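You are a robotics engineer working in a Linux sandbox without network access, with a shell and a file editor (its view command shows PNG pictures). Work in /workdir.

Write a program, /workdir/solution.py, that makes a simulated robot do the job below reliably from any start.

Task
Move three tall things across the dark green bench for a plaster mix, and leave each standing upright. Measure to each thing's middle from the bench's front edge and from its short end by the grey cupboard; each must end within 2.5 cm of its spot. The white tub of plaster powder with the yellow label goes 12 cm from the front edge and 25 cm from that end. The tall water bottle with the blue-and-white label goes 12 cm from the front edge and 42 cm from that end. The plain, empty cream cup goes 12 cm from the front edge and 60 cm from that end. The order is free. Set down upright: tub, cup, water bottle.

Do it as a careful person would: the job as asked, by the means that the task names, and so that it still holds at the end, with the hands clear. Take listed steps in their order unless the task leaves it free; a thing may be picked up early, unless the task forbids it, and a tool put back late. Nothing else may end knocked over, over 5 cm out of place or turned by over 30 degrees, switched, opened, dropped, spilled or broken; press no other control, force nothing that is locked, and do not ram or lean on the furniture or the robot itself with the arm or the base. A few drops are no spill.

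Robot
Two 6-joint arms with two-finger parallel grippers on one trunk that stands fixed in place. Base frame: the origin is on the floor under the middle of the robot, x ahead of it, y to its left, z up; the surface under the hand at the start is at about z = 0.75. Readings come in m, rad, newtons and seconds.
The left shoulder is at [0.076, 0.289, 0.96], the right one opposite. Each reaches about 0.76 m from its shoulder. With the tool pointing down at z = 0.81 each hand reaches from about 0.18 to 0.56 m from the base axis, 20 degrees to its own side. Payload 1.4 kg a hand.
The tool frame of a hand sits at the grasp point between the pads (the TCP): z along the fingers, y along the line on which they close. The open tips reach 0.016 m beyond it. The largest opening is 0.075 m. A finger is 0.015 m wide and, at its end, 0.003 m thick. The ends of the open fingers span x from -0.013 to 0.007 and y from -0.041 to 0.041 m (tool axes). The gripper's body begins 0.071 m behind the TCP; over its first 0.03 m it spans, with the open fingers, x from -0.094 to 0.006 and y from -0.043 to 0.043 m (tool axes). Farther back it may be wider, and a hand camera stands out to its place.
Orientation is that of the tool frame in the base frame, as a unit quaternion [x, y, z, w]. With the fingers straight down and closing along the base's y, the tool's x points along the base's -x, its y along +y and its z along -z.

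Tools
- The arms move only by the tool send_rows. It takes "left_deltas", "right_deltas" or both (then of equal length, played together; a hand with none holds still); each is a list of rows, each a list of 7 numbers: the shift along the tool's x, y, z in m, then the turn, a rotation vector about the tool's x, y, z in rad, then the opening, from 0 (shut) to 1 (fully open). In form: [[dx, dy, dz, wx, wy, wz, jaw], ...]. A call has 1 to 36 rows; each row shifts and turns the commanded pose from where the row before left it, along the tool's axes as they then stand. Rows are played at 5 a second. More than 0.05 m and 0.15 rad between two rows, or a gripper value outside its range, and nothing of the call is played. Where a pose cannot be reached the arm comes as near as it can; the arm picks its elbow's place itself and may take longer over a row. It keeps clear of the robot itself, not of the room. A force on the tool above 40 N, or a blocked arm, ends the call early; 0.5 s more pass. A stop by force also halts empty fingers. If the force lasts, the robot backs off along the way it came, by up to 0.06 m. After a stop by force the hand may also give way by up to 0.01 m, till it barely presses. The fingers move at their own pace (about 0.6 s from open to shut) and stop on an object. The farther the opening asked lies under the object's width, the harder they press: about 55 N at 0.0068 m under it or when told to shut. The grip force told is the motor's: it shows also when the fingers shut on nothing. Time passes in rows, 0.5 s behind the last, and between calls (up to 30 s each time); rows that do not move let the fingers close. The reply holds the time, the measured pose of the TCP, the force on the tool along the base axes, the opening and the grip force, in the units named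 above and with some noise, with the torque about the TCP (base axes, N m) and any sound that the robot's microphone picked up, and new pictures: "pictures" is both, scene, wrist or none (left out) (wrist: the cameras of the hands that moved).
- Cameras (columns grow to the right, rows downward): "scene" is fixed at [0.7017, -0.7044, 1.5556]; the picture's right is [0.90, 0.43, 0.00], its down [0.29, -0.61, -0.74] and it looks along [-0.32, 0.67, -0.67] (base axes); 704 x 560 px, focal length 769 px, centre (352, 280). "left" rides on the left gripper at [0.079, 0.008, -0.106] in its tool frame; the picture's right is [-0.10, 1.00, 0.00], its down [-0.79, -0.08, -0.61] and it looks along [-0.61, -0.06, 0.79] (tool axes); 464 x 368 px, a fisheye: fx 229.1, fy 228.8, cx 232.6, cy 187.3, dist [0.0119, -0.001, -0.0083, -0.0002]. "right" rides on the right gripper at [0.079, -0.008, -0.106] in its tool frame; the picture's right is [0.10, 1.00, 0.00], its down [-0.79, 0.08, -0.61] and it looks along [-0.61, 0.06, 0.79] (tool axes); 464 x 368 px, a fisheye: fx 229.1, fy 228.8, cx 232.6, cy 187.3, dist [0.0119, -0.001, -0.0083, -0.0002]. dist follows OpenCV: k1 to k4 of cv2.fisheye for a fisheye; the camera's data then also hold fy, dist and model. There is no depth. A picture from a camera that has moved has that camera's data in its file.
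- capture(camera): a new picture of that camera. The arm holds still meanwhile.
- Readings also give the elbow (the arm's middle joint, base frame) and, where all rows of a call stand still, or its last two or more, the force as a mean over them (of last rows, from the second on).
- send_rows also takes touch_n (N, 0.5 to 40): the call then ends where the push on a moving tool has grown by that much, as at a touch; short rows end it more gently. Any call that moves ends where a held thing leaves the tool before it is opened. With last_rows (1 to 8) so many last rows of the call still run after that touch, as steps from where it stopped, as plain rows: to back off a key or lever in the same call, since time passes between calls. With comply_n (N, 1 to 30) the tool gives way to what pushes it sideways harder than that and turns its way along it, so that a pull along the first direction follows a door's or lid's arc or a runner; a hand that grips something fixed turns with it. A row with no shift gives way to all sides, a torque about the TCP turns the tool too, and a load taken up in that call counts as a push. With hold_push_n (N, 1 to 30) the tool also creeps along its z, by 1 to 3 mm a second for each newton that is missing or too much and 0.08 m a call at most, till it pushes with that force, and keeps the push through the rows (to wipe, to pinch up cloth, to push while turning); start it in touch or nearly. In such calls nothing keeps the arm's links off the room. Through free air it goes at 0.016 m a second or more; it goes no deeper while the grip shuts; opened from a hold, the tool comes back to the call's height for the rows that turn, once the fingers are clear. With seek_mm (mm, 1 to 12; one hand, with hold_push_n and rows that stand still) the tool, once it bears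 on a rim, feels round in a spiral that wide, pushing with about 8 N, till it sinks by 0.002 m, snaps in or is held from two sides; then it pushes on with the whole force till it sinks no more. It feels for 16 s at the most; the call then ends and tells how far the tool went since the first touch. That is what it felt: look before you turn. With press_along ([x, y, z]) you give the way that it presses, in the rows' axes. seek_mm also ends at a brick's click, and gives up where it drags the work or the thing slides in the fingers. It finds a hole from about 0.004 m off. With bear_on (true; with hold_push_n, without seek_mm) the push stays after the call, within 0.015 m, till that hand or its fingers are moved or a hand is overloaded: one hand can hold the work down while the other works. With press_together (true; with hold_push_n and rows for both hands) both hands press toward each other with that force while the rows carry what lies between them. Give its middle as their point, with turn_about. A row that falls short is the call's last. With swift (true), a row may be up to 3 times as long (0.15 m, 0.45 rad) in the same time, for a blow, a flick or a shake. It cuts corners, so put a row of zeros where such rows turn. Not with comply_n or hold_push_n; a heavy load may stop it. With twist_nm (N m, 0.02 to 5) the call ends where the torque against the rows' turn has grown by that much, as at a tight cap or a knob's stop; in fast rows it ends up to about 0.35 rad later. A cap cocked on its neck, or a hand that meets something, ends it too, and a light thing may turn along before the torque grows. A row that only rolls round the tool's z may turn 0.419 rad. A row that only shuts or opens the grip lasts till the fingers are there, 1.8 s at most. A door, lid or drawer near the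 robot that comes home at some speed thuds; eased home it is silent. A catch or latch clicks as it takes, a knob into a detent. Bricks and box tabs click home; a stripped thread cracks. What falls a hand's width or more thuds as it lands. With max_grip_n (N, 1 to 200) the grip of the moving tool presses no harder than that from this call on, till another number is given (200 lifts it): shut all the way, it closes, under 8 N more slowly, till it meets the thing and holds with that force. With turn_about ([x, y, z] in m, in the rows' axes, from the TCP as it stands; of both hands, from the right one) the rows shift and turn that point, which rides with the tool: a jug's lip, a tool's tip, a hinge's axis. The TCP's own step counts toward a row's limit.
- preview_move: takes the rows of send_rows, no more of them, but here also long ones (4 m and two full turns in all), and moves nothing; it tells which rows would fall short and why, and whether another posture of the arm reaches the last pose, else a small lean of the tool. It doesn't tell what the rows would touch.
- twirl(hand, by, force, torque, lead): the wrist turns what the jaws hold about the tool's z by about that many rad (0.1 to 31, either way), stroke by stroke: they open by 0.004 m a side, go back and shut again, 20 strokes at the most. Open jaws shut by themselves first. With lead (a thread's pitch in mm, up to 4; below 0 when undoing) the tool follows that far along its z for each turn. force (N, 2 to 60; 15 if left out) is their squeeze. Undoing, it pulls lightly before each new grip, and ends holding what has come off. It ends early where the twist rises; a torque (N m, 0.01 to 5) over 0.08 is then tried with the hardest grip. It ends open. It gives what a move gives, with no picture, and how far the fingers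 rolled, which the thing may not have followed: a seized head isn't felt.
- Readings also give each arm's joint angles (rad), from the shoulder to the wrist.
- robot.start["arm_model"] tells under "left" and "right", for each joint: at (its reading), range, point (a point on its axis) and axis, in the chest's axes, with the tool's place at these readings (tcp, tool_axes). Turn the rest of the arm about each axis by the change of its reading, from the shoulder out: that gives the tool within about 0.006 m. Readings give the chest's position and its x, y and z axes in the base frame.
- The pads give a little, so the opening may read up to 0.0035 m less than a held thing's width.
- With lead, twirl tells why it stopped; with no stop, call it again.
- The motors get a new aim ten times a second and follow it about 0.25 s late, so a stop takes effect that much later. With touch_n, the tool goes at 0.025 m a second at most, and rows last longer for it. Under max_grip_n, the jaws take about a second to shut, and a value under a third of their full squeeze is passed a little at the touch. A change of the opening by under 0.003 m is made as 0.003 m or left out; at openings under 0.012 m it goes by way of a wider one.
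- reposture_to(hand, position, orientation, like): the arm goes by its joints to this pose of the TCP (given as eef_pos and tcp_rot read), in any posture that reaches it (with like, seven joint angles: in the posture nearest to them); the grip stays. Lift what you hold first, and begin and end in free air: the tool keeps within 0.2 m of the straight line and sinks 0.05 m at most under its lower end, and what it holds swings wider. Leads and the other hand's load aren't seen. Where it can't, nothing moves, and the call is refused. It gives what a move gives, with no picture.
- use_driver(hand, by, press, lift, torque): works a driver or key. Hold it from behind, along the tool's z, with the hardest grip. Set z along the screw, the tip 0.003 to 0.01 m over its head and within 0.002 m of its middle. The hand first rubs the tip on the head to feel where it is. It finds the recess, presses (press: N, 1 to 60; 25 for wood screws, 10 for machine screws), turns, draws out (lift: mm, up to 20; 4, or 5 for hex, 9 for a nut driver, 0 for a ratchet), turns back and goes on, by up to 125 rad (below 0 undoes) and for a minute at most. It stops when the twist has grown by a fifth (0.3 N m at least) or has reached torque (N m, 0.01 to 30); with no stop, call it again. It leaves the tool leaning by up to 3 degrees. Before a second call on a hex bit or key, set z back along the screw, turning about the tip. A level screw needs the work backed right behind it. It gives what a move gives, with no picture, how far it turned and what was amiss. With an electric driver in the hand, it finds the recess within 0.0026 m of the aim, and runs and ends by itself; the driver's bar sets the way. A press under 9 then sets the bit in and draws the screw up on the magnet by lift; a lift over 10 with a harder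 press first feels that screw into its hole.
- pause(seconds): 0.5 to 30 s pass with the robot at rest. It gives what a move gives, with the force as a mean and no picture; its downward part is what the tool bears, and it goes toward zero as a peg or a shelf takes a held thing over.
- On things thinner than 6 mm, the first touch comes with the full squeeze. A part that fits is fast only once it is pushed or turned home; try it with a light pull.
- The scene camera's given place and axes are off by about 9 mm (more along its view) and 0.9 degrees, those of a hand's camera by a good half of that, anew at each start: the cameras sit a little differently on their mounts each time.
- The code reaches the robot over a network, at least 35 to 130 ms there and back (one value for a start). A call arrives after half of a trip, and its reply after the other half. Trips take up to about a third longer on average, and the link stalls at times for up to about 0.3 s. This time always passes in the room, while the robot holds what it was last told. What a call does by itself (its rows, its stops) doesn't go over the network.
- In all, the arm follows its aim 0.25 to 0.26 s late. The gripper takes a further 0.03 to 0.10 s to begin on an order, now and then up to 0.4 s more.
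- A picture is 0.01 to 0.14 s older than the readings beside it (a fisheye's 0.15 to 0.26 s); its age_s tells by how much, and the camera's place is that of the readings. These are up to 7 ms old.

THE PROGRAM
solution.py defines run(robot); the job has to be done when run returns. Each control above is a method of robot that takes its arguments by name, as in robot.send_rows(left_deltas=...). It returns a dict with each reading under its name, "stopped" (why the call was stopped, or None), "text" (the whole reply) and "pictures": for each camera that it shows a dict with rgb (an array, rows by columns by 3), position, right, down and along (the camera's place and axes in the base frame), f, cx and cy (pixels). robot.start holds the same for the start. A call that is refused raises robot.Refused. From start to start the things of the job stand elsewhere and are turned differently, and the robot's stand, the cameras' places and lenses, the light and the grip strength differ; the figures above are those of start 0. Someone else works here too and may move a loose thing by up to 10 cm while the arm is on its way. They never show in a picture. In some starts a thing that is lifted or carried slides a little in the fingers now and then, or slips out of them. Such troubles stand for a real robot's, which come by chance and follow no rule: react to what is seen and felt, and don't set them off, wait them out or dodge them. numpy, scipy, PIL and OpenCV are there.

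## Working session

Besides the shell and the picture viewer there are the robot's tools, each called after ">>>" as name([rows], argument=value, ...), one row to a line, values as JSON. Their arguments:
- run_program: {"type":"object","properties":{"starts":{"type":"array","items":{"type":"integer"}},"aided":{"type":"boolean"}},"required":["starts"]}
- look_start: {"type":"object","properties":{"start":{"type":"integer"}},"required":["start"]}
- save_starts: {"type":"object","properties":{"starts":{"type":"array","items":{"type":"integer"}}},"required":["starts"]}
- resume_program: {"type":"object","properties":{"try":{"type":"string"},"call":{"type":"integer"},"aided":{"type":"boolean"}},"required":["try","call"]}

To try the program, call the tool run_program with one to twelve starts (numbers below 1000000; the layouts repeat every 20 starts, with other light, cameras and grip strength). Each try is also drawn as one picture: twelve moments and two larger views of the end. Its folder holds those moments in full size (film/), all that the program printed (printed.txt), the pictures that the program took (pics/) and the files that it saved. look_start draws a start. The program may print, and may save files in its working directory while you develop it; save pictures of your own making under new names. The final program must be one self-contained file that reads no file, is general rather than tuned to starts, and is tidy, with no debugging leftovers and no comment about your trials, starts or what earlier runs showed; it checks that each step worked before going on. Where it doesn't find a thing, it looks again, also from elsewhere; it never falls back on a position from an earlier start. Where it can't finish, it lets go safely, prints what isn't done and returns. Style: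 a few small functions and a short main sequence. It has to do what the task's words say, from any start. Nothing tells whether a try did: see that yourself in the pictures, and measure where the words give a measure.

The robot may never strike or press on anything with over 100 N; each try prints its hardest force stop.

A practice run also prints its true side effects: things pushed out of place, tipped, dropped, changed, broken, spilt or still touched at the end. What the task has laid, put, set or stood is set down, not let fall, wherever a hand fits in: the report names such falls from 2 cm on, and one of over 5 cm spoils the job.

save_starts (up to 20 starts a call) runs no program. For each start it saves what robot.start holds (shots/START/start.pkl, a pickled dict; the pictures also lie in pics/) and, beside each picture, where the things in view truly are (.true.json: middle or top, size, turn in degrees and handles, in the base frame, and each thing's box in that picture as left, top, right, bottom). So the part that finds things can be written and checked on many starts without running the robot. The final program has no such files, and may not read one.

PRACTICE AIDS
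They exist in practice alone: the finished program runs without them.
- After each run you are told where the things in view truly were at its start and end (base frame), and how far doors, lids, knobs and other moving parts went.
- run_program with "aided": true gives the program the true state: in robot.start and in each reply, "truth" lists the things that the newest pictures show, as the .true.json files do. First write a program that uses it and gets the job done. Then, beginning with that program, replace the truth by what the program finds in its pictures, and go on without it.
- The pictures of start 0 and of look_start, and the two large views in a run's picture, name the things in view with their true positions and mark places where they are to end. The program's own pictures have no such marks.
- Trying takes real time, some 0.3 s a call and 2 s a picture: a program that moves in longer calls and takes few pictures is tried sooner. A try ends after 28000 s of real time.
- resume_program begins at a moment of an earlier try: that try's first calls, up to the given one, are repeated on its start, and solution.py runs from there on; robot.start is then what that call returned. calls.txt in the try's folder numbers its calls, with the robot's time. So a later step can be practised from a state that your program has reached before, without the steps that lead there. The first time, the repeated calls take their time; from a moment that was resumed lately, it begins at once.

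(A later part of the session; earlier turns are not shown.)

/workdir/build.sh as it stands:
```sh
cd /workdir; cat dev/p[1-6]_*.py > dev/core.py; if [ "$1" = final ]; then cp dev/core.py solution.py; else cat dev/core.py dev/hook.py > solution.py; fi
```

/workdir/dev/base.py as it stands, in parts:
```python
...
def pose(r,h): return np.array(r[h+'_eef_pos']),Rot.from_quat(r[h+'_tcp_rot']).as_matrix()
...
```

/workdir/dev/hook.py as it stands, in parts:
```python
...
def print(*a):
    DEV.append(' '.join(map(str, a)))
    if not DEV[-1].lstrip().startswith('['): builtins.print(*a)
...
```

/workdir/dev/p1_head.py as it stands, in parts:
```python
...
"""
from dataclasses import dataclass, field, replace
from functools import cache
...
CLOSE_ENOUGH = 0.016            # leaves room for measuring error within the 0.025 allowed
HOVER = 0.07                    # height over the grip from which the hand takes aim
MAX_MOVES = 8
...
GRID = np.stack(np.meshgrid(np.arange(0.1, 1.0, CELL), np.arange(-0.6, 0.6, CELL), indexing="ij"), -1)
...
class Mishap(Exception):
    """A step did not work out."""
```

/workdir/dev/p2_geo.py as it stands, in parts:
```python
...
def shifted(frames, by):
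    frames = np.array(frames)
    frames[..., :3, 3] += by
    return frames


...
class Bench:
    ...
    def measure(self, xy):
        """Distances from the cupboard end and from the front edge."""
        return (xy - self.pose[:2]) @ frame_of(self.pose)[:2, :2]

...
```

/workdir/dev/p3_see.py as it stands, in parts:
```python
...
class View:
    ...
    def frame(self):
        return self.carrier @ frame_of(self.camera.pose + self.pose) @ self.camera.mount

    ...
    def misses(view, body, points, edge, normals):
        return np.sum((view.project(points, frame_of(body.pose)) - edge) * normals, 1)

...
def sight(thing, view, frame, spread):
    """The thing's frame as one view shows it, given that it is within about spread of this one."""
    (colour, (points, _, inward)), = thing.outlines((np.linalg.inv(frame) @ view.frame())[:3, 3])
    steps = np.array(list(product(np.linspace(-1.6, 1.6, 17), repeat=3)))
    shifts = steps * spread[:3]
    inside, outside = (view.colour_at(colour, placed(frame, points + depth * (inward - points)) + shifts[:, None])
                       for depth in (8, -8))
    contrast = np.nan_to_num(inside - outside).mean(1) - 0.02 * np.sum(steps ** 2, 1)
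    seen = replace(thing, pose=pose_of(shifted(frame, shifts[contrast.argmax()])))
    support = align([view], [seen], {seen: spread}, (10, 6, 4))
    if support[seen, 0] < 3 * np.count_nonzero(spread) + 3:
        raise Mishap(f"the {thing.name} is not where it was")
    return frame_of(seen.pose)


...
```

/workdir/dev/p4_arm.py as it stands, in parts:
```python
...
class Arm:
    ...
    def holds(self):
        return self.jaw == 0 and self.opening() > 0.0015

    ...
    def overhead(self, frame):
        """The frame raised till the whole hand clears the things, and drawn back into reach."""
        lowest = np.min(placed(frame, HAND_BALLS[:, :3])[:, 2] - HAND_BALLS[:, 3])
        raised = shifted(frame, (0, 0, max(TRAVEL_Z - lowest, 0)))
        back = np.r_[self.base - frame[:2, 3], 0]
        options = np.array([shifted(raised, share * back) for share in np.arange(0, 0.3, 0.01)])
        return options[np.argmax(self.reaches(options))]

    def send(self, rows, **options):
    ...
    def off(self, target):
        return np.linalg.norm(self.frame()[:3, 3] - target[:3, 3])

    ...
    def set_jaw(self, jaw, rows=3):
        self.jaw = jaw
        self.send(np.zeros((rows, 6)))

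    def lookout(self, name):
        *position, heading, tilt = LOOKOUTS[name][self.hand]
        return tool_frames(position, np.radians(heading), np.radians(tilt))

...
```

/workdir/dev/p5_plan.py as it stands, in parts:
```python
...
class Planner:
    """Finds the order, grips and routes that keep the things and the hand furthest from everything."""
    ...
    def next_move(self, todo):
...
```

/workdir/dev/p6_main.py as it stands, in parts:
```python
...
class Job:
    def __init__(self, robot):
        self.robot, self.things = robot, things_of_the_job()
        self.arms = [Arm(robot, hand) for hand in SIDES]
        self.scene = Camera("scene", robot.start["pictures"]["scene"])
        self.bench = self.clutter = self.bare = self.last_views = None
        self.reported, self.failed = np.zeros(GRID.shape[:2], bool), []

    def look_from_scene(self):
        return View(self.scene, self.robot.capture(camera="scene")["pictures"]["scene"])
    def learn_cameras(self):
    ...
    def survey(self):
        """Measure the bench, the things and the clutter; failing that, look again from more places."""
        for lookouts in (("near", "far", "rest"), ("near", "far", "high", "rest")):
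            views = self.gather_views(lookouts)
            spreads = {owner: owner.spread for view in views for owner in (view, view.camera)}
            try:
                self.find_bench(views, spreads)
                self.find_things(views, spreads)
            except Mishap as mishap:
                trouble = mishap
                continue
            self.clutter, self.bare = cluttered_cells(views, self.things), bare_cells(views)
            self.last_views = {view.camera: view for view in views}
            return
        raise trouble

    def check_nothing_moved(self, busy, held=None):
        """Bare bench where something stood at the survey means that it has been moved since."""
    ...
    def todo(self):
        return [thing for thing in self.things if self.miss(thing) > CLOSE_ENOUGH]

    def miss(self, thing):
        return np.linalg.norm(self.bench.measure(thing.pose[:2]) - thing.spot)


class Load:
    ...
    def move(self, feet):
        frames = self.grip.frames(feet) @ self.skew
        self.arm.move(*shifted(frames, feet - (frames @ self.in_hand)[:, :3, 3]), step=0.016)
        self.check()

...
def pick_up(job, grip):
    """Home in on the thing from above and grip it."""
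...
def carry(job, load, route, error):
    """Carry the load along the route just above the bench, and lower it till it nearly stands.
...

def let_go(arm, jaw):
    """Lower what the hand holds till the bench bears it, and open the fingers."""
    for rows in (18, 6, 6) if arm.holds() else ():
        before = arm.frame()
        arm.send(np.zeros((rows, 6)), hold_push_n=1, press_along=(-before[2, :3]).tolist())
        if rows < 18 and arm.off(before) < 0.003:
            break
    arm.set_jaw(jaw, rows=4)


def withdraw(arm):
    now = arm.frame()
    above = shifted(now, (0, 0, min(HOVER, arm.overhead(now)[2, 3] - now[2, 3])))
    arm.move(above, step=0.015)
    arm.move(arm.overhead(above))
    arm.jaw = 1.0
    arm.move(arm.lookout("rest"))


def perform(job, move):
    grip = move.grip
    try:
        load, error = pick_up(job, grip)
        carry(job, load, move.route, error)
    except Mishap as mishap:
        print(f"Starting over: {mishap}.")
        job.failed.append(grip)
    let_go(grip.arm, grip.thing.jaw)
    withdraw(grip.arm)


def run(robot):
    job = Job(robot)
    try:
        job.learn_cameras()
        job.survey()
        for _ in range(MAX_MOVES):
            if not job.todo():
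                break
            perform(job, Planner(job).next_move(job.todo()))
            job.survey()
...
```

View /workdir/v/a.png

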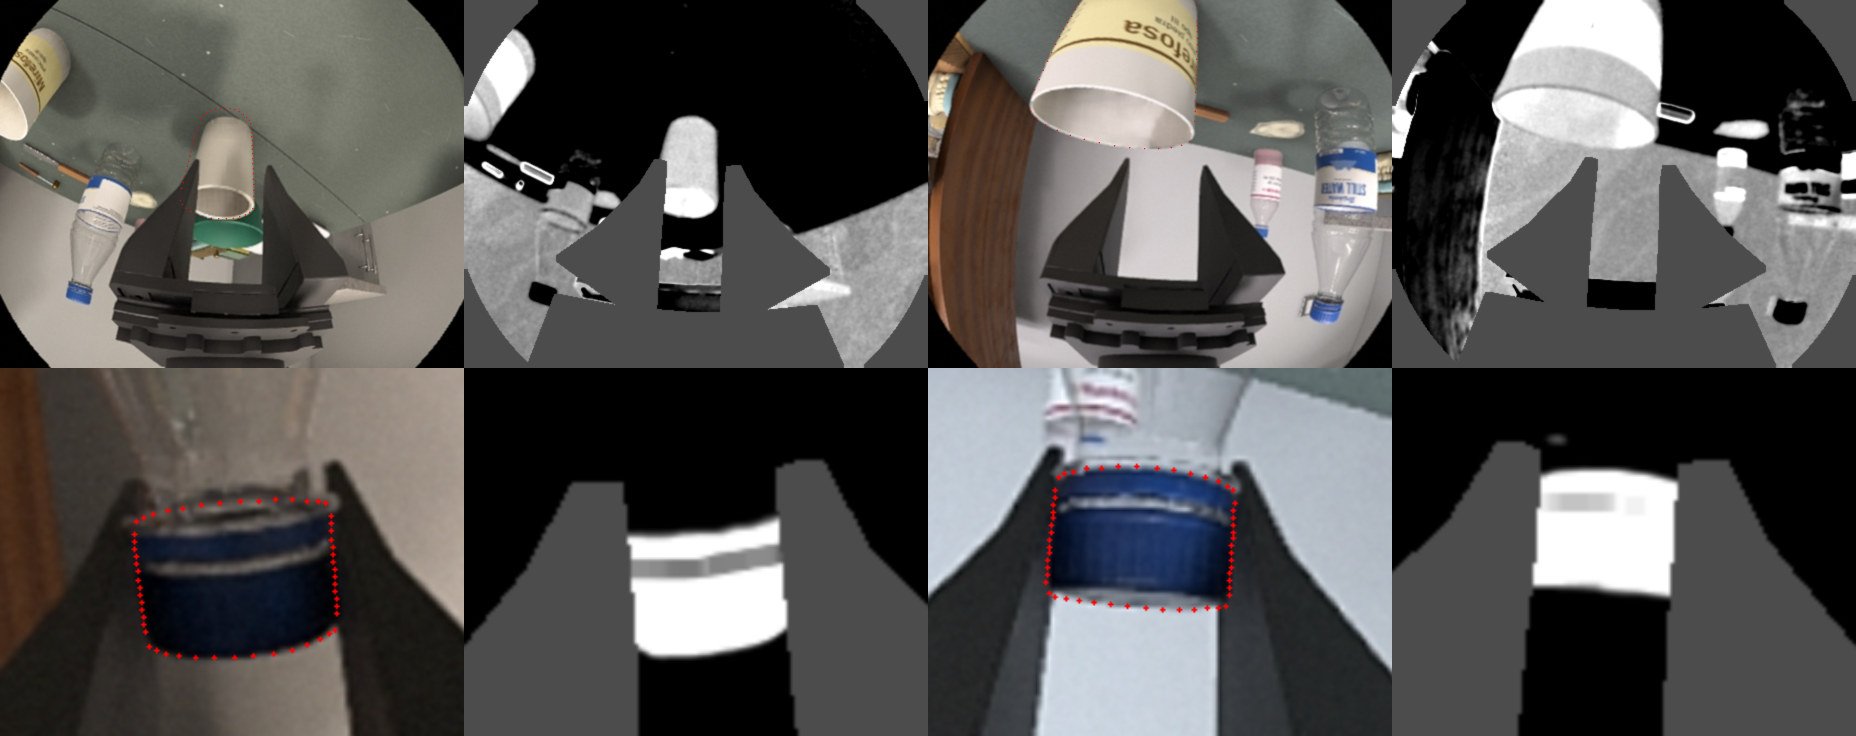

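```bash
cd /workdir; cat > dev/ed.py <<'E'
def sub(path, old, new):
    path='/workdir/dev/'+path
    s=open(path).read(); assert s.count(old)==1,(path,old,s.count(old)); open(path,'w').write(s.replace(old,new))
E
PYTHONPATH=dev python - <<'E'
from ed import sub
sub('p3_see.py','''    if support[seen, 0] < 3 * np.count_nonzero(spread) + 3:
''','''    astray = np.linalg.norm(seen.pose[:3] - frame[:3, 3]) > 2.2 * max(spread[:3])
    if astray or support[seen, 0] <= 3 * np.count_nonzero(spread):
''')
sub('p1_head.py','from dataclasses import','from contextlib import suppress\nfrom dataclasses import')
s=open('dev/p6_main.py').read()
s=s[:s.index('def let_go(')]+'''def let_go(arm, jaw):
    """Lower what the hand holds till the bench bears it, and open the fingers."""
    def sinks(rows):
        before = arm.frame()
        arm.send(np.zeros((rows, 6)), hold_push_n=1, press_along=(-before[2, :3]).tolist())
        return arm.off(before) > 0.003

    with suppress(Mishap):
        for rows in (16, 6, 6, 6):
            if not arm.holds() or not sinks(rows):
                break
    arm.set_jaw(jaw, rows=4)


def withdraw(arm):
    """Rise clear of the things and go to rest."""
    for _ in range(3):
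        with suppress(Mishap):
            now = arm.frame()
            above = shifted(now, (0, 0, min(HOVER, arm.overhead(now)[2, 3] - now[2, 3])))
            arm.move(above, step=0.015)
            arm.move(arm.overhead(above))
            arm.jaw = 1.0
            arm.move(arm.lookout("rest"))
            return
    raise Mishap(f"the {arm.hand} hand does not come away")


def perform(job, move):
    grip = move.grip
    try:
        load, error = pick_up(job, grip)
        carry(job, load, move.route, error)
    except Mishap as mishap:
        print(f"Starting over: {mishap}.")
        job.failed.append(grip)
    finally:
        let_go(grip.arm, grip.thing.jaw)
        withdraw(grip.arm)


def run(robot):
    job = Job(robot)
    try:
        job.learn_cameras()
        job.survey()
        for _ in range(MAX_MOVES):
            if job.todo():
                perform(job, Planner(job).next_move(job.todo()))
                job.survey()
    except Mishap as mishap:
        print(f"Giving up: {mishap}.")
    for thing, miss in job.misses.items():
        if thing in job.todo():
            print(f"Not done: the {thing.name} is not known to stand on its spot.")
        else:
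            print(f"The {thing.name} stands {100 * miss:.1f} cm from its spot.")
'''
open('dev/p6_main.py','w').write(s)
sub('p6_main.py','''        return [thing for thing in self.things if self.miss(thing) > CLOSE_ENOUGH]

    def miss(self, thing):
        return np.linalg.norm(self.bench.measure(thing.pose[:2]) - thing.spot)
''','''        return [thing for thing, miss in self.misses.items() if miss > CLOSE_ENOUGH]
''')
sub('p6_main.py','''        self.reported, self.failed = np.zeros(GRID.shape[:2], bool), []
''','''        self.reported, self.failed = np.zeros(GRID.shape[:2], bool), []
        self.misses = dict.fromkeys(self.things, np.inf)
''')
sub('p6_main.py','''            self.last_views = {view.camera: view for view in views}
            return
''','''            self.last_views = {view.camera: view for view in views}
            for thing in self.things:
                self.misses[thing] = np.linalg.norm(self.bench.measure(thing.pose[:2]) - thing.spot)
            return
''')
sub('p6_main.py','''    grip = move.grip
    try:
''','''    grip = move.grip
    job.misses[grip.thing] = np.inf
    try:
''')
E
sh build.sh; python -c "import solution"
```

```text
(no output)
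```

>>> run_program(starts=[0,2,11,12,14], aided=true)

```text
start 0: the program ran to its end; ended at 289 s after 214 calls; force stops 0; side effects: none; picture: runs/011_start0/film.png
truly, at the start (base frame, m): plaster tub middle [0.532, -0.231, 0.795], turned -90.0 degrees; workbench top [0.595, -0.29, 0.75], turned -90.0 degrees; instrument cup middle [0.314, 0.052, 0.798], turned 36.0 degrees; water bottle middle [0.675, -0.009, 0.856], turned 168.0 degrees; green mixing bowl middle [0.53, 0.16, 0.788], turned -90.0 degrees; kitchen scale tare button middle [0.494, 0.275, 0.769], slid to -0.0 (shut 0.0, open 0.002); lid middle [0.675, -0.009, 0.96], turned 168.0 degrees; top bench drawer unit drawer middle [0.499, 0.15, 0.636], slid to 0.0 (shut 0.0, open 0.495); articulator upper arm middle [0.651, 0.21, 0.804], turned to -0.0 degrees (shut 0.0, open 115.0); kitchen scale middle [0.58, 0.33, 0.759], turned -90.0 degrees; brass hinge articulator middle [0.665, 0.21, 0.785], turned -90.0 degrees; water beaker middle [0.69, 0.13, 0.798], turned -90.0 degrees; yellow note middle [0.692, -0.532, 1.027], turned -90.0 degrees
truly, at the end (base frame, m): plaster tub middle [0.348, 0.201, 0.795], turned -30.0 degrees; workbench top [0.595, -0.29, 0.75], turned -90.0 degrees; instrument cup middle [0.357, -0.14, 0.798], turned 12.0 degrees; water bottle middle [0.351, 0.04, 0.856], turned -176.0 degrees; lid middle [0.351, 0.04, 0.96], turned -176.0 degrees; kitchen scale tare button middle [0.494, 0.275, 0.769], slid to -0.0 (shut 0.0, open 0.002); kitchen scale middle [0.58, 0.33, 0.759], turned -90.0 degrees; green mixing bowl middle [0.53, 0.16, 0.788], turned -90.0 degrees
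truly, parts that move: kitchen scale tare button slides from 0 (shut) to 2 (open) mm: -0 at the start, -0 to -0 on the way, -0 at the end; top bench drawer unit drawer slides from 0 (shut) to 495 (open) mm: 0 at the start, 0 to 0 on the way, 0 at the end; articulator upper arm turns from 0 (shut) to 115 (open) degrees: -0 at the start, -0 to -0 on the way, -0 at the end; second bench drawer unit drawer slides from 0 (shut) to 495 (open) mm: 0 at the start, 0 to 0 on the way, 0 at the end
Starting over: the cup has slid in the fingers.
Starting over: something on the bench seems to have been moved.
The tub stands 0.3 cm from its spot.
The bottle stands 1.2 cm from its spot.
The cup stands 1.2 cm from its spot.

start 2: the program ran to its end; ended at 295 s after 234 calls; force stops 0; side effects: none; picture: runs/011_start2/film.png
truly, at the start (base frame, m): plaster tub middle [0.622, -0.078, 0.795], turned -3.0 degrees; workbench top [0.645, -0.29, 0.75], turned -90.0 degrees; instrument cup middle [0.51, 0.028, 0.798], turned -86.0 degrees; water bottle middle [0.743, -0.039, 0.856], turned 26.0 degrees
truly, at the end (base frame, m): plaster tub middle [0.409, 0.205, 0.795], turned 37.0 degrees; workbench top [0.645, -0.29, 0.75], turned -90.0 degrees; instrument cup middle [0.401, -0.147, 0.798], turned -97.0 degrees; water bottle middle [0.402, 0.033, 0.856], turned 47.0 degrees; lid middle [0.402, 0.033, 0.96], turned 47.0 degrees
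truly, parts that move: kitchen scale tare button slides from 0 (shut) to 2 (open) mm: -0 at the start, -0 to -0 on the way, -0 at the end; top bench drawer unit drawer slides from 0 (shut) to 495 (open) mm: 0 at the start, 0 to 0 on the way, 0 at the end; articulator upper arm turns from 0 (shut) to 115 (open) degrees: -0 at the start, -0 to -0 on the way, -0 at the end; second bench drawer unit drawer slides from 0 (shut) to 495 (open) mm: 0 at the start, 0 to 0 on the way, 0 at the end
The tub stands 1.1 cm from its spot.
The bottle stands 0.5 cm from its spot.
The cup stands 0.2 cm from its spot.

start 11: the program ran to its end; ended at 317 s after 235 calls; force stops 0; side effects: none; picture: runs/011_start11/film.png
truly, at the start (base frame, m): plaster tub middle [0.712, -0.216, 0.795], turned -127.0 degrees; workbench top [0.645, -0.34, 0.75], turned -90.0 degrees; instrument cup middle [0.496, -0.014, 0.798], turned -23.0 degrees; water bottle middle [0.716, -0.009, 0.856], turned -27.0 degrees; green mixing bowl middle [0.63, 0.158, 0.788], turned -90.0 degrees; kitchen scale tare button middle [0.594, 0.273, 0.769], slid to -0.0 (shut 0.0, open 0.002); top bench drawer unit drawer middle [0.549, 0.1, 0.636], slid to 0.0 (shut 0.0, open 0.495); lid middle [0.716, -0.009, 0.96], turned -27.0 degrees
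truly, at the end (base frame, m): plaster tub middle [0.411, 0.146, 0.795], turned -100.0 degrees; workbench top [0.645, -0.34, 0.75], turned -90.0 degrees; instrument cup middle [0.399, -0.198, 0.798], turned -37.0 degrees; water bottle middle [0.402, -0.018, 0.856], turned -11.0 degrees; lid middle [0.402, -0.018, 0.96], turned -11.0 degrees
truly, parts that move: kitchen scale tare button slides from 0 (shut) to 2 (open) mm: -0 at the start, -0 to -0 on the way, -0 at the end; top bench drawer unit drawer slides from 0 (shut) to 495 (open) mm: 0 at the start, 0 to 0 on the way, 0 at the end; articulator upper arm turns from 0 (shut) to 115 (open) degrees: -0 at the start, -0 to -0 on the way, -0 at the end; second bench drawer unit drawer slides from 0 (shut) to 495 (open) mm: 0 at the start, 0 to 0 on the way, 0 at the end
The tub stands 1.4 cm from its spot.
The bottle stands 0.4 cm from its spot.
The cup stands 0.1 cm from its spot.

start 12: the program ran to its end; ended at 362 s after 260 calls; force stops 0; side effects: none; picture: runs/011_start12/film.png
truly, at the start (base frame, m): plaster tub middle [0.506, -0.321, 0.795], turned -140.0 degrees; workbench top [0.392, -0.308, 0.75], turned -135.0 degrees; instrument cup middle [0.532, 0.073, 0.798], turned -34.0 degrees; water bottle middle [0.674, -0.129, 0.856], turned -100.0 degrees; lid middle [0.674, -0.129, 0.96], turned -100.0 degrees; black phone middle [0.412, -0.454, 0.829], turned -91.0 degrees; yellow note middle [0.29, -0.547, 1.027], turned -135.0 degrees
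truly, at the end (base frame, m): plaster tub middle [0.573, 0.213, 0.795], turned -70.0 degrees; workbench top [0.392, -0.308, 0.75], turned -135.0 degrees; instrument cup middle [0.319, -0.037, 0.798], turned -43.0 degrees; water bottle middle [0.454, 0.091, 0.856], turned -69.0 degrees; white plastic dish middle [0.312, -0.544, 1.067], turned -135.0 degrees; yellow note middle [0.29, -0.547, 1.027], turned -135.0 degrees; black phone middle [0.412, -0.454, 0.829], turned -91.0 degrees; blue job tray middle [0.431, -0.587, 1.074], turned -133.0 degrees; lid middle [0.454, 0.092, 0.96], turned -69.0 degrees; beige note middle [0.209, -0.629, 1.012], turned -135.0 degrees; grey phone stand middle [0.33, -0.53, 0.766], turned -141.0 degrees; cream note middle [0.147, -0.681, 1.012], turned -135.0 degrees; pair of casts in bite middle [0.431, -0.552, 0.78], turned -59.0 degrees; bagged cast middle [0.301, -0.619, 0.796], turned 15.0 degrees; bagged cast middle [0.512, -0.57, 0.845], turned -133.0 degrees; pink wax wad middle [0.383, -0.582, 0.76], turned -150.0 degrees
truly, parts that move: kitchen scale tare button slides from 0 (shut) to 2 (open) mm: -0 at the start, -0 to -0 on the way, -0 at the end; top bench drawer unit drawer slides from 0 (shut) to 495 (open) mm: 0 at the start, 0 to 0 on the way, 0 at the end; articulator upper arm turns from 0 (shut) to 115 (open) degrees: -0 at the start, -0 to -0 on the way, -0 at the end; second bench drawer unit drawer slides from 0 (shut) to 495 (open) mm: 0 at the start, 0 to 0 on the way, 0 at the end
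Starting over: the cup has slid in the fingers.
The tub stands 0.9 cm from its spot.
The bottle stands 1.0 cm from its spot.
The cup stands 0.3 cm from its spot.

start 14: the program ran to its end; ended at 444 s after 317 calls; force stops 0; side effects: none; picture: runs/011_start14/film.png
truly, at the start (base frame, m): plaster tub middle [0.455, -0.317, 0.795], turned 22.0 degrees; workbench top [0.392, -0.308, 0.75], turned -135.0 degrees; instrument cup middle [0.455, -0.057, 0.798], turned 174.0 degrees; water bottle middle [0.776, -0.258, 0.856], turned 56.0 degrees; black phone middle [0.412, -0.454, 0.829], turned -91.0 degrees; white plastic dish middle [0.312, -0.544, 1.067], turned -135.0 degrees; grey phone stand middle [0.33, -0.53, 0.766], turned -141.0 degrees; blue job tray middle [0.431, -0.587, 1.074], turned -133.0 degrees; pair of casts in bite middle [0.431, -0.552, 0.78], turned -59.0 degrees; plaster mixing spatula middle [0.645, -0.33, 0.755], turned -135.0 degrees; bagged cast middle [0.512, -0.57, 0.845], turned -133.0 degrees; pink wax wad middle [0.383, -0.582, 0.76], turned -150.0 degrees; bagged cast middle [0.508, -0.573, 0.807], turned 45.0 degrees; bagged cast middle [0.301, -0.619, 0.796], turned 15.0 degrees; bagged cast middle [0.511, -0.571, 0.769], turned -137.0 degrees; lid middle [0.776, -0.258, 0.96], turned 56.0 degrees
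truly, at the end (base frame, m): plaster tub middle [0.573, 0.208, 0.795], turned 92.0 degrees; workbench top [0.392, -0.308, 0.75], turned -135.0 degrees; instrument cup middle [0.322, -0.034, 0.798], turned 178.0 degrees; water bottle middle [0.45, 0.089, 0.856], turned 96.0 degrees; white plastic dish middle [0.312, -0.544, 1.067], turned -135.0 degrees; yellow note middle [0.29, -0.547, 1.027], turned -135.0 degrees; black phone middle [0.412, -0.454, 0.829], turned -91.0 degrees; blue job tray middle [0.431, -0.587, 1.074], turned -133.0 degrees; lid middle [0.45, 0.089, 0.96], turned 96.0 degrees; beige note middle [0.209, -0.629, 1.012], turned -135.0 degrees; grey phone stand middle [0.33, -0.53, 0.766], turned -141.0 degrees; cream note middle [0.147, -0.681, 1.012], turned -135.0 degrees; pair of casts in bite middle [0.431, -0.552, 0.78], turned -59.0 degrees; bagged cast middle [0.301, -0.619, 0.796], turned 15.0 degrees; bagged cast middle [0.512, -0.57, 0.845], turned -133.0 degrees; pink wax wad middle [0.383, -0.582, 0.76], turned -150.0 degrees
truly, parts that move: top bench drawer unit drawer slides from 0 (shut) to 495 (open) mm: 0 at the start, 0 to 0 on the way, 0 at the end; kitchen scale tare button slides from 0 (shut) to 2 (open) mm: -0 at the start, -0 to -0 on the way, -0 at the end; articulator upper arm turns from 0 (shut) to 115 (open) degrees: -0 at the start, -0 to -0 on the way, -0 at the end; second bench drawer unit drawer slides from 0 (shut) to 495 (open) mm: 0 at the start, 0 to 0 on the way, 0 at the end
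The tub stands 1.1 cm from its spot.
The bottle stands 0.7 cm from its spot.
The cup stands 0.6 cm from its spot.
```

```bash
cd /workdir; ls runs/011_start0 runs/011_start0/film; cat runs/011_start0/printed.txt; for s in 0 12 14; do echo "== $s"; cut -c1-200 runs/011_start$s/dev.txt | grep -v "sight" ; done
```

```text
runs/011_start0:
calls.txt
dev.txt
film
film.png
log.pkl
pics
printed.txt
solution.py

runs/011_start0/film:
00_0s.png
01_19s.png
02_59s.png
03_75s.png
04_105s.png
05_120s.png
06_135s.png
07_164s.png
08_192s.png
09_224s.png
10_256s.png
11_289s.png
Starting over: the cup has slid in the fingers.
Starting over: something on the bench seems to have been moved.
The tub stands 0.3 cm from its spot.
The bottle stands 1.2 cm from its spot.
The cup stands 1.2 cm from its spot.
== 0
[17] survey 10.2s bench [0.2282 0.4524] -89.9 [('tub', [683.0, 303.0], [0.0, 0.8]), ('bottle', [461.7, 447.6], [1.4, 0.3]), ('cup', [398.3, 85.6], [0.3, 2.2])]
[17] plan 16.0s cup right tilt 20.0 swing 0.0 side -1 cost 0.3 [0.3143 0.0542] [ 0.349  -0.1475] 11
[28]   picked tcp [0.3386 0.0262 0.8275] open 0.0082 F [1.1, 0.3, 2.6] gf 54.3 true [0.316 0.051 0.749] tilt 3 err [2.0, -5.2, 1.8]
Starting over: the cup has slid in the fingers.
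[42]   opened tcp [ 0.366  -0.1767  0.8492] open 0.0411 F [3.7, 1.8, 1.3] gf 0.0 true [ 0.357 -0.14   0.75 ] tilt 0
[58] survey 7.9s bench [0.2283 0.4521] -90.0 [('tub', [682.8, 303.1], [-0.1, 0.6]), ('bottle', [461.9, 448.0], [1.6, -0.4]), ('cup', [590.8, 127.6], [-0.7, 1.4])]
[58] plan 4.6s tub right tilt 30.0 swing 25.0 side 1 cost 0.86 [ 0.5319 -0.2304] [0.3485 0.2022] 24
[71]   picked tcp [ 0.5079 -0.1951  0.8214] open 0.0054 F [0.1, 1.0, 1.9] gf 55.1 true [ 0.535 -0.229  0.749] tilt 2 err [-1.7, -0.1, -1.4]
[99]   carried tcp [0.3027 0.1947 0.8349] open 0.0048 F [-1.4, -0.7, 0.8] gf 54.5 true [0.346 0.199 0.752] tilt 4 foot [0.3488 0.2019 0.7577]
[101]   opened tcp [0.3059 0.1993 0.8307] open 0.0449 F [-0.9, -2.8, 0.4] gf 0.0 true [0.348 0.201 0.75 ] tilt 0
[117] survey 7.9s bench [0.2297 0.4515] -90.0 [('tub', [246.9, 118.9], [0.5, 3.5]), ('bottle', [460.8, 448.3], [2.7, -0.6]), ('cup', [590.1, 127.6], [-0.1, 1.3])]
[117] plan 0.4s bottle left tilt 65.0 swing 0.0 side 0 cost 0.61 [ 0.6777 -0.0096] [0.3494 0.0314] 17
[133]   picked tcp [ 0.671  -0.0172  0.9743] open 0.0303 F [1.1, -0.4, 0.4] gf 54.7 true [ 0.674 -0.01   0.75 ] tilt 1 err [-5.8, -6.8, 19.4]
Starting over: something on the bench seems to have been moved.
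[144]   opened tcp [ 0.5632 -0.019   0.9658] open 0.0751 F [0.6, -0.2, 1.8] gf 0.1 true [ 0.576 -0.012  0.75 ] tilt 0
[160] survey 7.4s bench [0.2289 0.4529] -89.9 [('tub', [247.9, 119.0], [0.2, 4.1]), ('bottle', [464.6, 348.5], [1.9, 0.7]), ('cup', [591.8, 127.5], [0.0, 1.3])]
[160] plan 0.8s bottle right tilt 55.0 swing 0.0 side 0 cost 0.47 [ 0.5779 -0.0113] [0.3494 0.033 ] 12
[177]   picked tcp [ 0.5763 -0.0092  0.9503] open 0.0296 F [-2.0, -1.4, 0.4] gf 55.4 true [ 0.576 -0.012  0.75 ] tilt 0 err [-1.9, 1.7, -1.3]
[195]   carried tcp [0.3472 0.0337 0.9612] open 0.0296 F [0.1, 0.1, 1.3] gf 54.9 true [0.345 0.035 0.761] tilt 1 foot [0.3476 0.0345 0.7603]
[198]   opened tcp [0.3495 0.0348 0.9446] open 0.0751 F [-0.6, -1.7, 1.0] gf 0.0 true [0.351 0.04  0.75 ] tilt 0
[214] survey 7.5s bench [0.2281 0.4504] -90.0 [('tub', [247.5, 119.3], [-0.5, 2.0]), ('bottle', [408.7, 122.9], [0.3, 1.8]), ('cup', [590.1, 127.4], [-1.1, 0.4])]
The tub stands 0.3 cm from its spot.
The bottle stands 1.2 cm from its spot.
The cup stands 1.2 cm from its spot.
== 12
[17] survey 9.5s bench [0.656  0.4769] -135.1 [('tub', [670.5, 457.3], [-2.3, 0.7]), ('bottle', [415.3, 441.4], [-0.7, 0.1]), ('cup', [371.2, 196.6], [-0.2, 2.6])]
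[17] plan 11.0s cup left tilt 20.0 swing 0.0 side 1 cost 0.34 [0.5318 0.0756] [ 0.3156 -0.0316] 11
[31]   picked tcp [0.5384 0.103  0.8298] open 0.0074 F [-5.5, 2.4, 0.2] gf 60.3 true [0.533 0.07  0.75 ] tilt 3 err [-2.0, -0.8, 1.3]
Starting over: the cup has slid in the fingers.
[42]   opened tcp [0.454  0.0292 0.8473] open 0.0416 F [3.6, -1.5, 1.1] gf 0.0 true [0.436 0.006 0.75 ] tilt 0
[58] survey 8.2s bench [0.6568 0.4771] -135.2 [('tub', [670.8, 457.2], [-2.4, 0.9]), ('bottle', [416.0, 440.8], [-1.3, 0.1]), ('cup', [487.9, 174.9], [-1.8, 3.0])]
[58] plan 12.5s cup right tilt 20.0 swing 0.0 side -1 cost 0.21 [0.4342 0.009 ] [ 0.316  -0.0311] 6
[70]   picked tcp [ 0.4448 -0.0076  0.8303] open 0.0078 F [0.1, 0.0, 1.5] gf 60.0 true [0.436 0.011 0.75 ] tilt 3 err [-5.3, 8.2, 2.0]
[86]   carried tcp [ 0.3342 -0.056   0.8459] open 0.0063 F [-2.2, -1.3, -1.0] gf 60.3 true [ 0.321 -0.039  0.757] tilt 4 foot [ 0.3111 -0.0255  0.7593]
[89]   opened tcp [ 0.3366 -0.0525  0.8371] open 0.0413 F [-2.1, -1.5, 0.3] gf 0.2 true [ 0.319 -0.037  0.75 ] tilt 0
[105] survey 7.6s bench [0.6587 0.4777] -135.2 [('tub', [671.7, 457.1], [-2.3, 1.2]), ('bottle', [416.9, 441.3], [-0.5, -0.1]), ('cup', [602.1, 122.7], [-1.4, 3.6])]
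[105] plan 3.7s tub right tilt 20.0 swing 0.0 side 1 cost 0.42 [ 0.5037 -0.3198] [ 0.49 -0.01] 16
[117]   picked tcp [ 0.499  -0.2766  0.8204] open 0.005 F [-2.5, 0.0, -0.3] gf 60.0 true [ 0.507 -0.321  0.748] tilt 4 err [-1.6, -0.6, -0.5]
[139]   carried tcp [0.4591 0.0229 0.8253] open 0.005 F [1.0, -0.1, -0.2] gf 60.1 true [ 0.495 -0.021  0.75 ] tilt 4 foot [ 0.4889 -0.0107  0.7564]
[141]   opened tcp [0.4629 0.0257 0.8237] open 0.0449 F [-1.2, -0.7, 0.9] gf 0.0 true [ 0.497 -0.021  0.75 ] tilt 0
[157] survey 7.0s bench [0.6591 0.4775] -135.2 [('tub', [464.5, 237.5], [-0.6, 2.8]), ('bottle', [417.1, 440.8], [-0.8, -0.2]), ('cup', [601.6, 122.5], [-0.9, 3.9])]
[157] plan 4.3s tub left tilt 30.0 swing 0.0 side 1 cost 0.39 [ 0.4964 -0.0182] [0.566  0.2163] 13
[172]   picked tcp [0.5208 0.0118 0.8272] open 0.005 F [2.9, -1.1, 0.5] gf 60.3 true [ 0.499 -0.024  0.749] tilt 1 err [-1.5, -3.1, 2.7]
[192]   carried tcp [0.5686 0.2601 0.8337] open 0.005 F [-5.6, -0.4, -0.7] gf 59.7 true [0.567 0.214 0.757] tilt 2 foot [0.5647 0.2155 0.7615]
[195]   opened tcp [0.5789 0.2599 0.8266] open 0.045 F [2.7, -0.4, 1.9] gf 0.1 true [0.573 0.213 0.75 ] tilt 0
[211] survey 7.5s bench [0.6556 0.4757] -135.2 [('tub', [243.0, 125.8], [-1.0, 2.2]), ('bottle', [414.7, 441.3], [-1.3, -0.7]), ('cup', [599.6, 122.6], [-2.1, 2.9])]
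[211] plan 0.3s bottle right tilt 55.0 swing 0.0 side 0 cost 0.55 [ 0.6727 -0.1297] [0.4424 0.0944] 13
[224]   picked tcp [ 0.6697 -0.125   0.9661] open 0.03 F [3.6, 1.0, -0.1] gf 60.0 true [ 0.674 -0.129  0.75 ] tilt 0 err [-4.5, 3.3, 14.5]
[242]   carried tcp [0.4419 0.0984 0.9659] open 0.03 F [0.6, 1.3, 1.7] gf 59.9 true [0.45  0.089 0.75 ] tilt 1 foot [0.4422 0.0965 0.7648]
[244]   opened tcp [0.4429 0.0998 0.9607] open 0.0742 F [-0.4, -0.1, 2.7] gf 0.0 true [0.454 0.091 0.75 ] tilt 0
[260] survey 6.8s bench [0.6562 0.475 ] -135.1 [('tub', [243.0, 125.5], [-0.5, 1.6]), ('bottle', [413.1, 127.5], [-0.7, 2.2]), ('cup', [599.4, 122.5], [-1.2, 2.3])]
The tub stands 0.9 cm from its spot.
The bottle stands 1.0 cm from its spot.
The cup stands 0.3 cm from its spot.
== 14
[17] survey 10.0s bench [0.6574 0.4748] -134.9 [('tub', [703.0, 418.3], [2.1, -1.2]), ('bottle', [433.2, 605.1], [3.9, -1.2]), ('cup', [516.7, 233.0], [2.4, 1.5])]
[17] plan 36.0s cup right tilt 20.0 swing 0.0 side -1 cost 0.18 [ 0.4574 -0.0555] [ 0.36 -0.06] 6
[28]   picked tcp [ 0.4671 -0.077   0.8298] open 0.0079 F [1.1, 0.2, 2.7] gf 51.9 true [ 0.456 -0.055  0.749] tilt 3 err [-3.7, 6.6, 1.8]
[40]   carried tcp [ 0.3725 -0.0893  0.839 ] open 0.0077 F [3.0, 2.7, -3.1] gf 52.3 true [ 0.358 -0.066  0.756] tilt 5 foot [ 0.3579 -0.0554  0.763 ]
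[43]   opened tcp [ 0.3792 -0.0845  0.8321] open 0.0416 F [-0.4, 0.7, 2.0] gf 0.1 true [ 0.361 -0.059  0.75 ] tilt 0
[59] survey 8.3s bench [0.6587 0.4751] -135.0 [('tub', [703.2, 418.3], [2.6, -0.9]), ('bottle', [432.5, 604.9], [4.9, -0.4]), ('cup', [585.8, 168.0], [2.5, 1.0])]
[59] plan 19.1s cup left tilt 20.0 swing 0.0 side 1 cost 0.13 [ 0.3635 -0.058 ] [ 0.3195 -0.0341] 3
[73]   picked tcp [ 0.3754 -0.044   0.8289] open 0.0069 F [-0.8, 2.0, 1.4] gf 52.2 true [ 0.359 -0.061  0.75 ] tilt 1 err [-6.2, -7.2, 3.2]
[91]   carried tcp [ 0.3393 -0.0169  0.8402] open 0.0069 F [0.2, 0.5, -0.2] gf 52.3 true [ 0.323 -0.033  0.761] tilt 1 foot [ 0.3164 -0.0419  0.7657]
[94]   opened tcp [ 0.3405 -0.019   0.8288] open 0.0409 F [-0.3, 0.8, 0.7] gf 0.0 true [ 0.322 -0.034  0.75 ] tilt 0
[110] survey 7.9s bench [0.6596 0.4753] -135.0 [('tub', [703.3, 418.0], [2.8, -0.6]), ('bottle', [433.3, 604.5], [4.6, -0.6]), ('cup', [595.8, 122.7], [3.1, 1.2])]
[110] plan 7.6s tub right tilt 20.0 swing 0.0 side 1 cost 0.46 [ 0.4578 -0.3176] [ 0.5  -0.01] 16
[121]   picked tcp [ 0.4556 -0.2739  0.8222] open 0.0047 F [-0.4, -1.2, 1.1] gf 51.9 true [ 0.458 -0.318  0.748] tilt 4 err [-2.5, 1.3, -0.5]
[141]   carried tcp [0.4701 0.0268 0.8329] open 0.0048 F [-2.4, -1.1, -0.3] gf 51.8 true [ 0.501 -0.017  0.755] tilt 4 foot [ 0.5005 -0.0092  0.7627]
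[144]   opened tcp [0.4726 0.0284 0.8259] open 0.0448 F [-0.3, -0.7, 1.4] gf 0.2 true [ 0.503 -0.017  0.75 ] tilt 0
[160] survey 6.9s bench [0.6593 0.4752] -135.1 [('tub', [455.2, 238.3], [2.4, 2.0]), ('bottle', [433.5, 604.9], [3.7, -1.2]), ('cup', [594.2, 122.2], [3.0, 3.0])]
[160] plan 14.0s tub left tilt 30.0 swing 0.0 side 1 cost 0.37 [ 0.5054 -0.015 ] [0.5671 0.2137] 12
[171]   picked tcp [0.527  0.0125 0.8252] open 0.0043 F [-3.8, 3.1, 2.3] gf 52.4 true [ 0.505 -0.019  0.75 ] tilt 1 err [-3.6, -5.1, 2.5]
[189]   carried tcp [0.5738 0.2545 0.8357] open 0.0043 F [4.8, -0.1, -2.0] gf 51.9 true [0.567 0.208 0.76 ] tilt 2 foot [0.5682 0.21   0.7634]
[192]   opened tcp [0.5828 0.2539 0.8256] open 0.0443 F [-0.6, 0.4, 1.9] gf 0.1 true [0.573 0.208 0.75 ] tilt 0
[208] survey 6.2s bench [0.6569 0.4731] -135.0 [('tub', [244.7, 129.5], [2.6, 0.5]), ('bottle', [431.7, 605.2], [3.9, -2.1]), ('cup', [591.8, 122.4], [3.2, 2.0])]
[208] plan 2.6s bottle right tilt 75.0 swing 0.0 side 0 cost 19.53 [ 0.7799 -0.2601] [0.445  0.0912] 21
[229]   picked tcp [ 0.7706 -0.253   0.9548] open 0.0299 F [7.4, 1.0, -0.7] gf 52.1 true [ 0.776 -0.257  0.75 ] tilt 1 err [-8.3, 7.3, 8.4]
[251]   carried tcp [0.444  0.0923 0.9563] open 0.0299 F [0.7, -0.5, 2.9] gf 52.2 true [0.453 0.085 0.749] tilt 2 foot [0.4466 0.0948 0.7612]
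[254]   opened tcp [0.4462 0.097  0.9513] open 0.0744 F [0.8, 0.5, 2.3] gf 0.0 true [0.465 0.094 0.75 ] tilt 0
[270] survey 5.5s bench [0.658  0.4744] -135.0 [('tub', [245.8, 129.8], [3.2, 0.7]), ('bottle', [403.2, 134.3], [3.1, 1.2]), ('cup', [594.3, 122.7], [2.9, 1.2])]
[270] plan 0.6s bottle left tilt 45.0 swing 0.0 side 0 cost 0.2 [0.4681 0.0942] [0.4461 0.0924] 2
[284]   picked tcp [0.4636 0.0917 0.953 ] open 0.03 F [1.1, -0.9, 1.3] gf 51.6 true [0.465 0.092 0.75 ] tilt 1 err [-2.7, 0.1, 2.3]
[298]   carried tcp [0.4414 0.0893 0.9648] open 0.03 F [-0.4, -0.7, 1.6] gf 51.6 true [0.444 0.09  0.761] tilt 1 foot [0.4451 0.0908 0.7645]
[301]   opened tcp [0.4445 0.0876 0.9502] open 0.0749 F [-0.6, 1.8, 1.7] gf 0.1 true [0.45  0.089 0.75 ] tilt 0
[317] survey 5.5s bench [0.658 0.474] -135.0 [('tub', [246.0, 129.8], [3.0, 0.3]), ('bottle', [416.7, 125.7], [2.5, 1.3]), ('cup', [594.2, 122.7], [2.9, 0.9])]
The tub stands 1.1 cm from its spot.
The bottle stands 0.7 cm from its spot.
The cup stands 0.6 cm from its spot.
```

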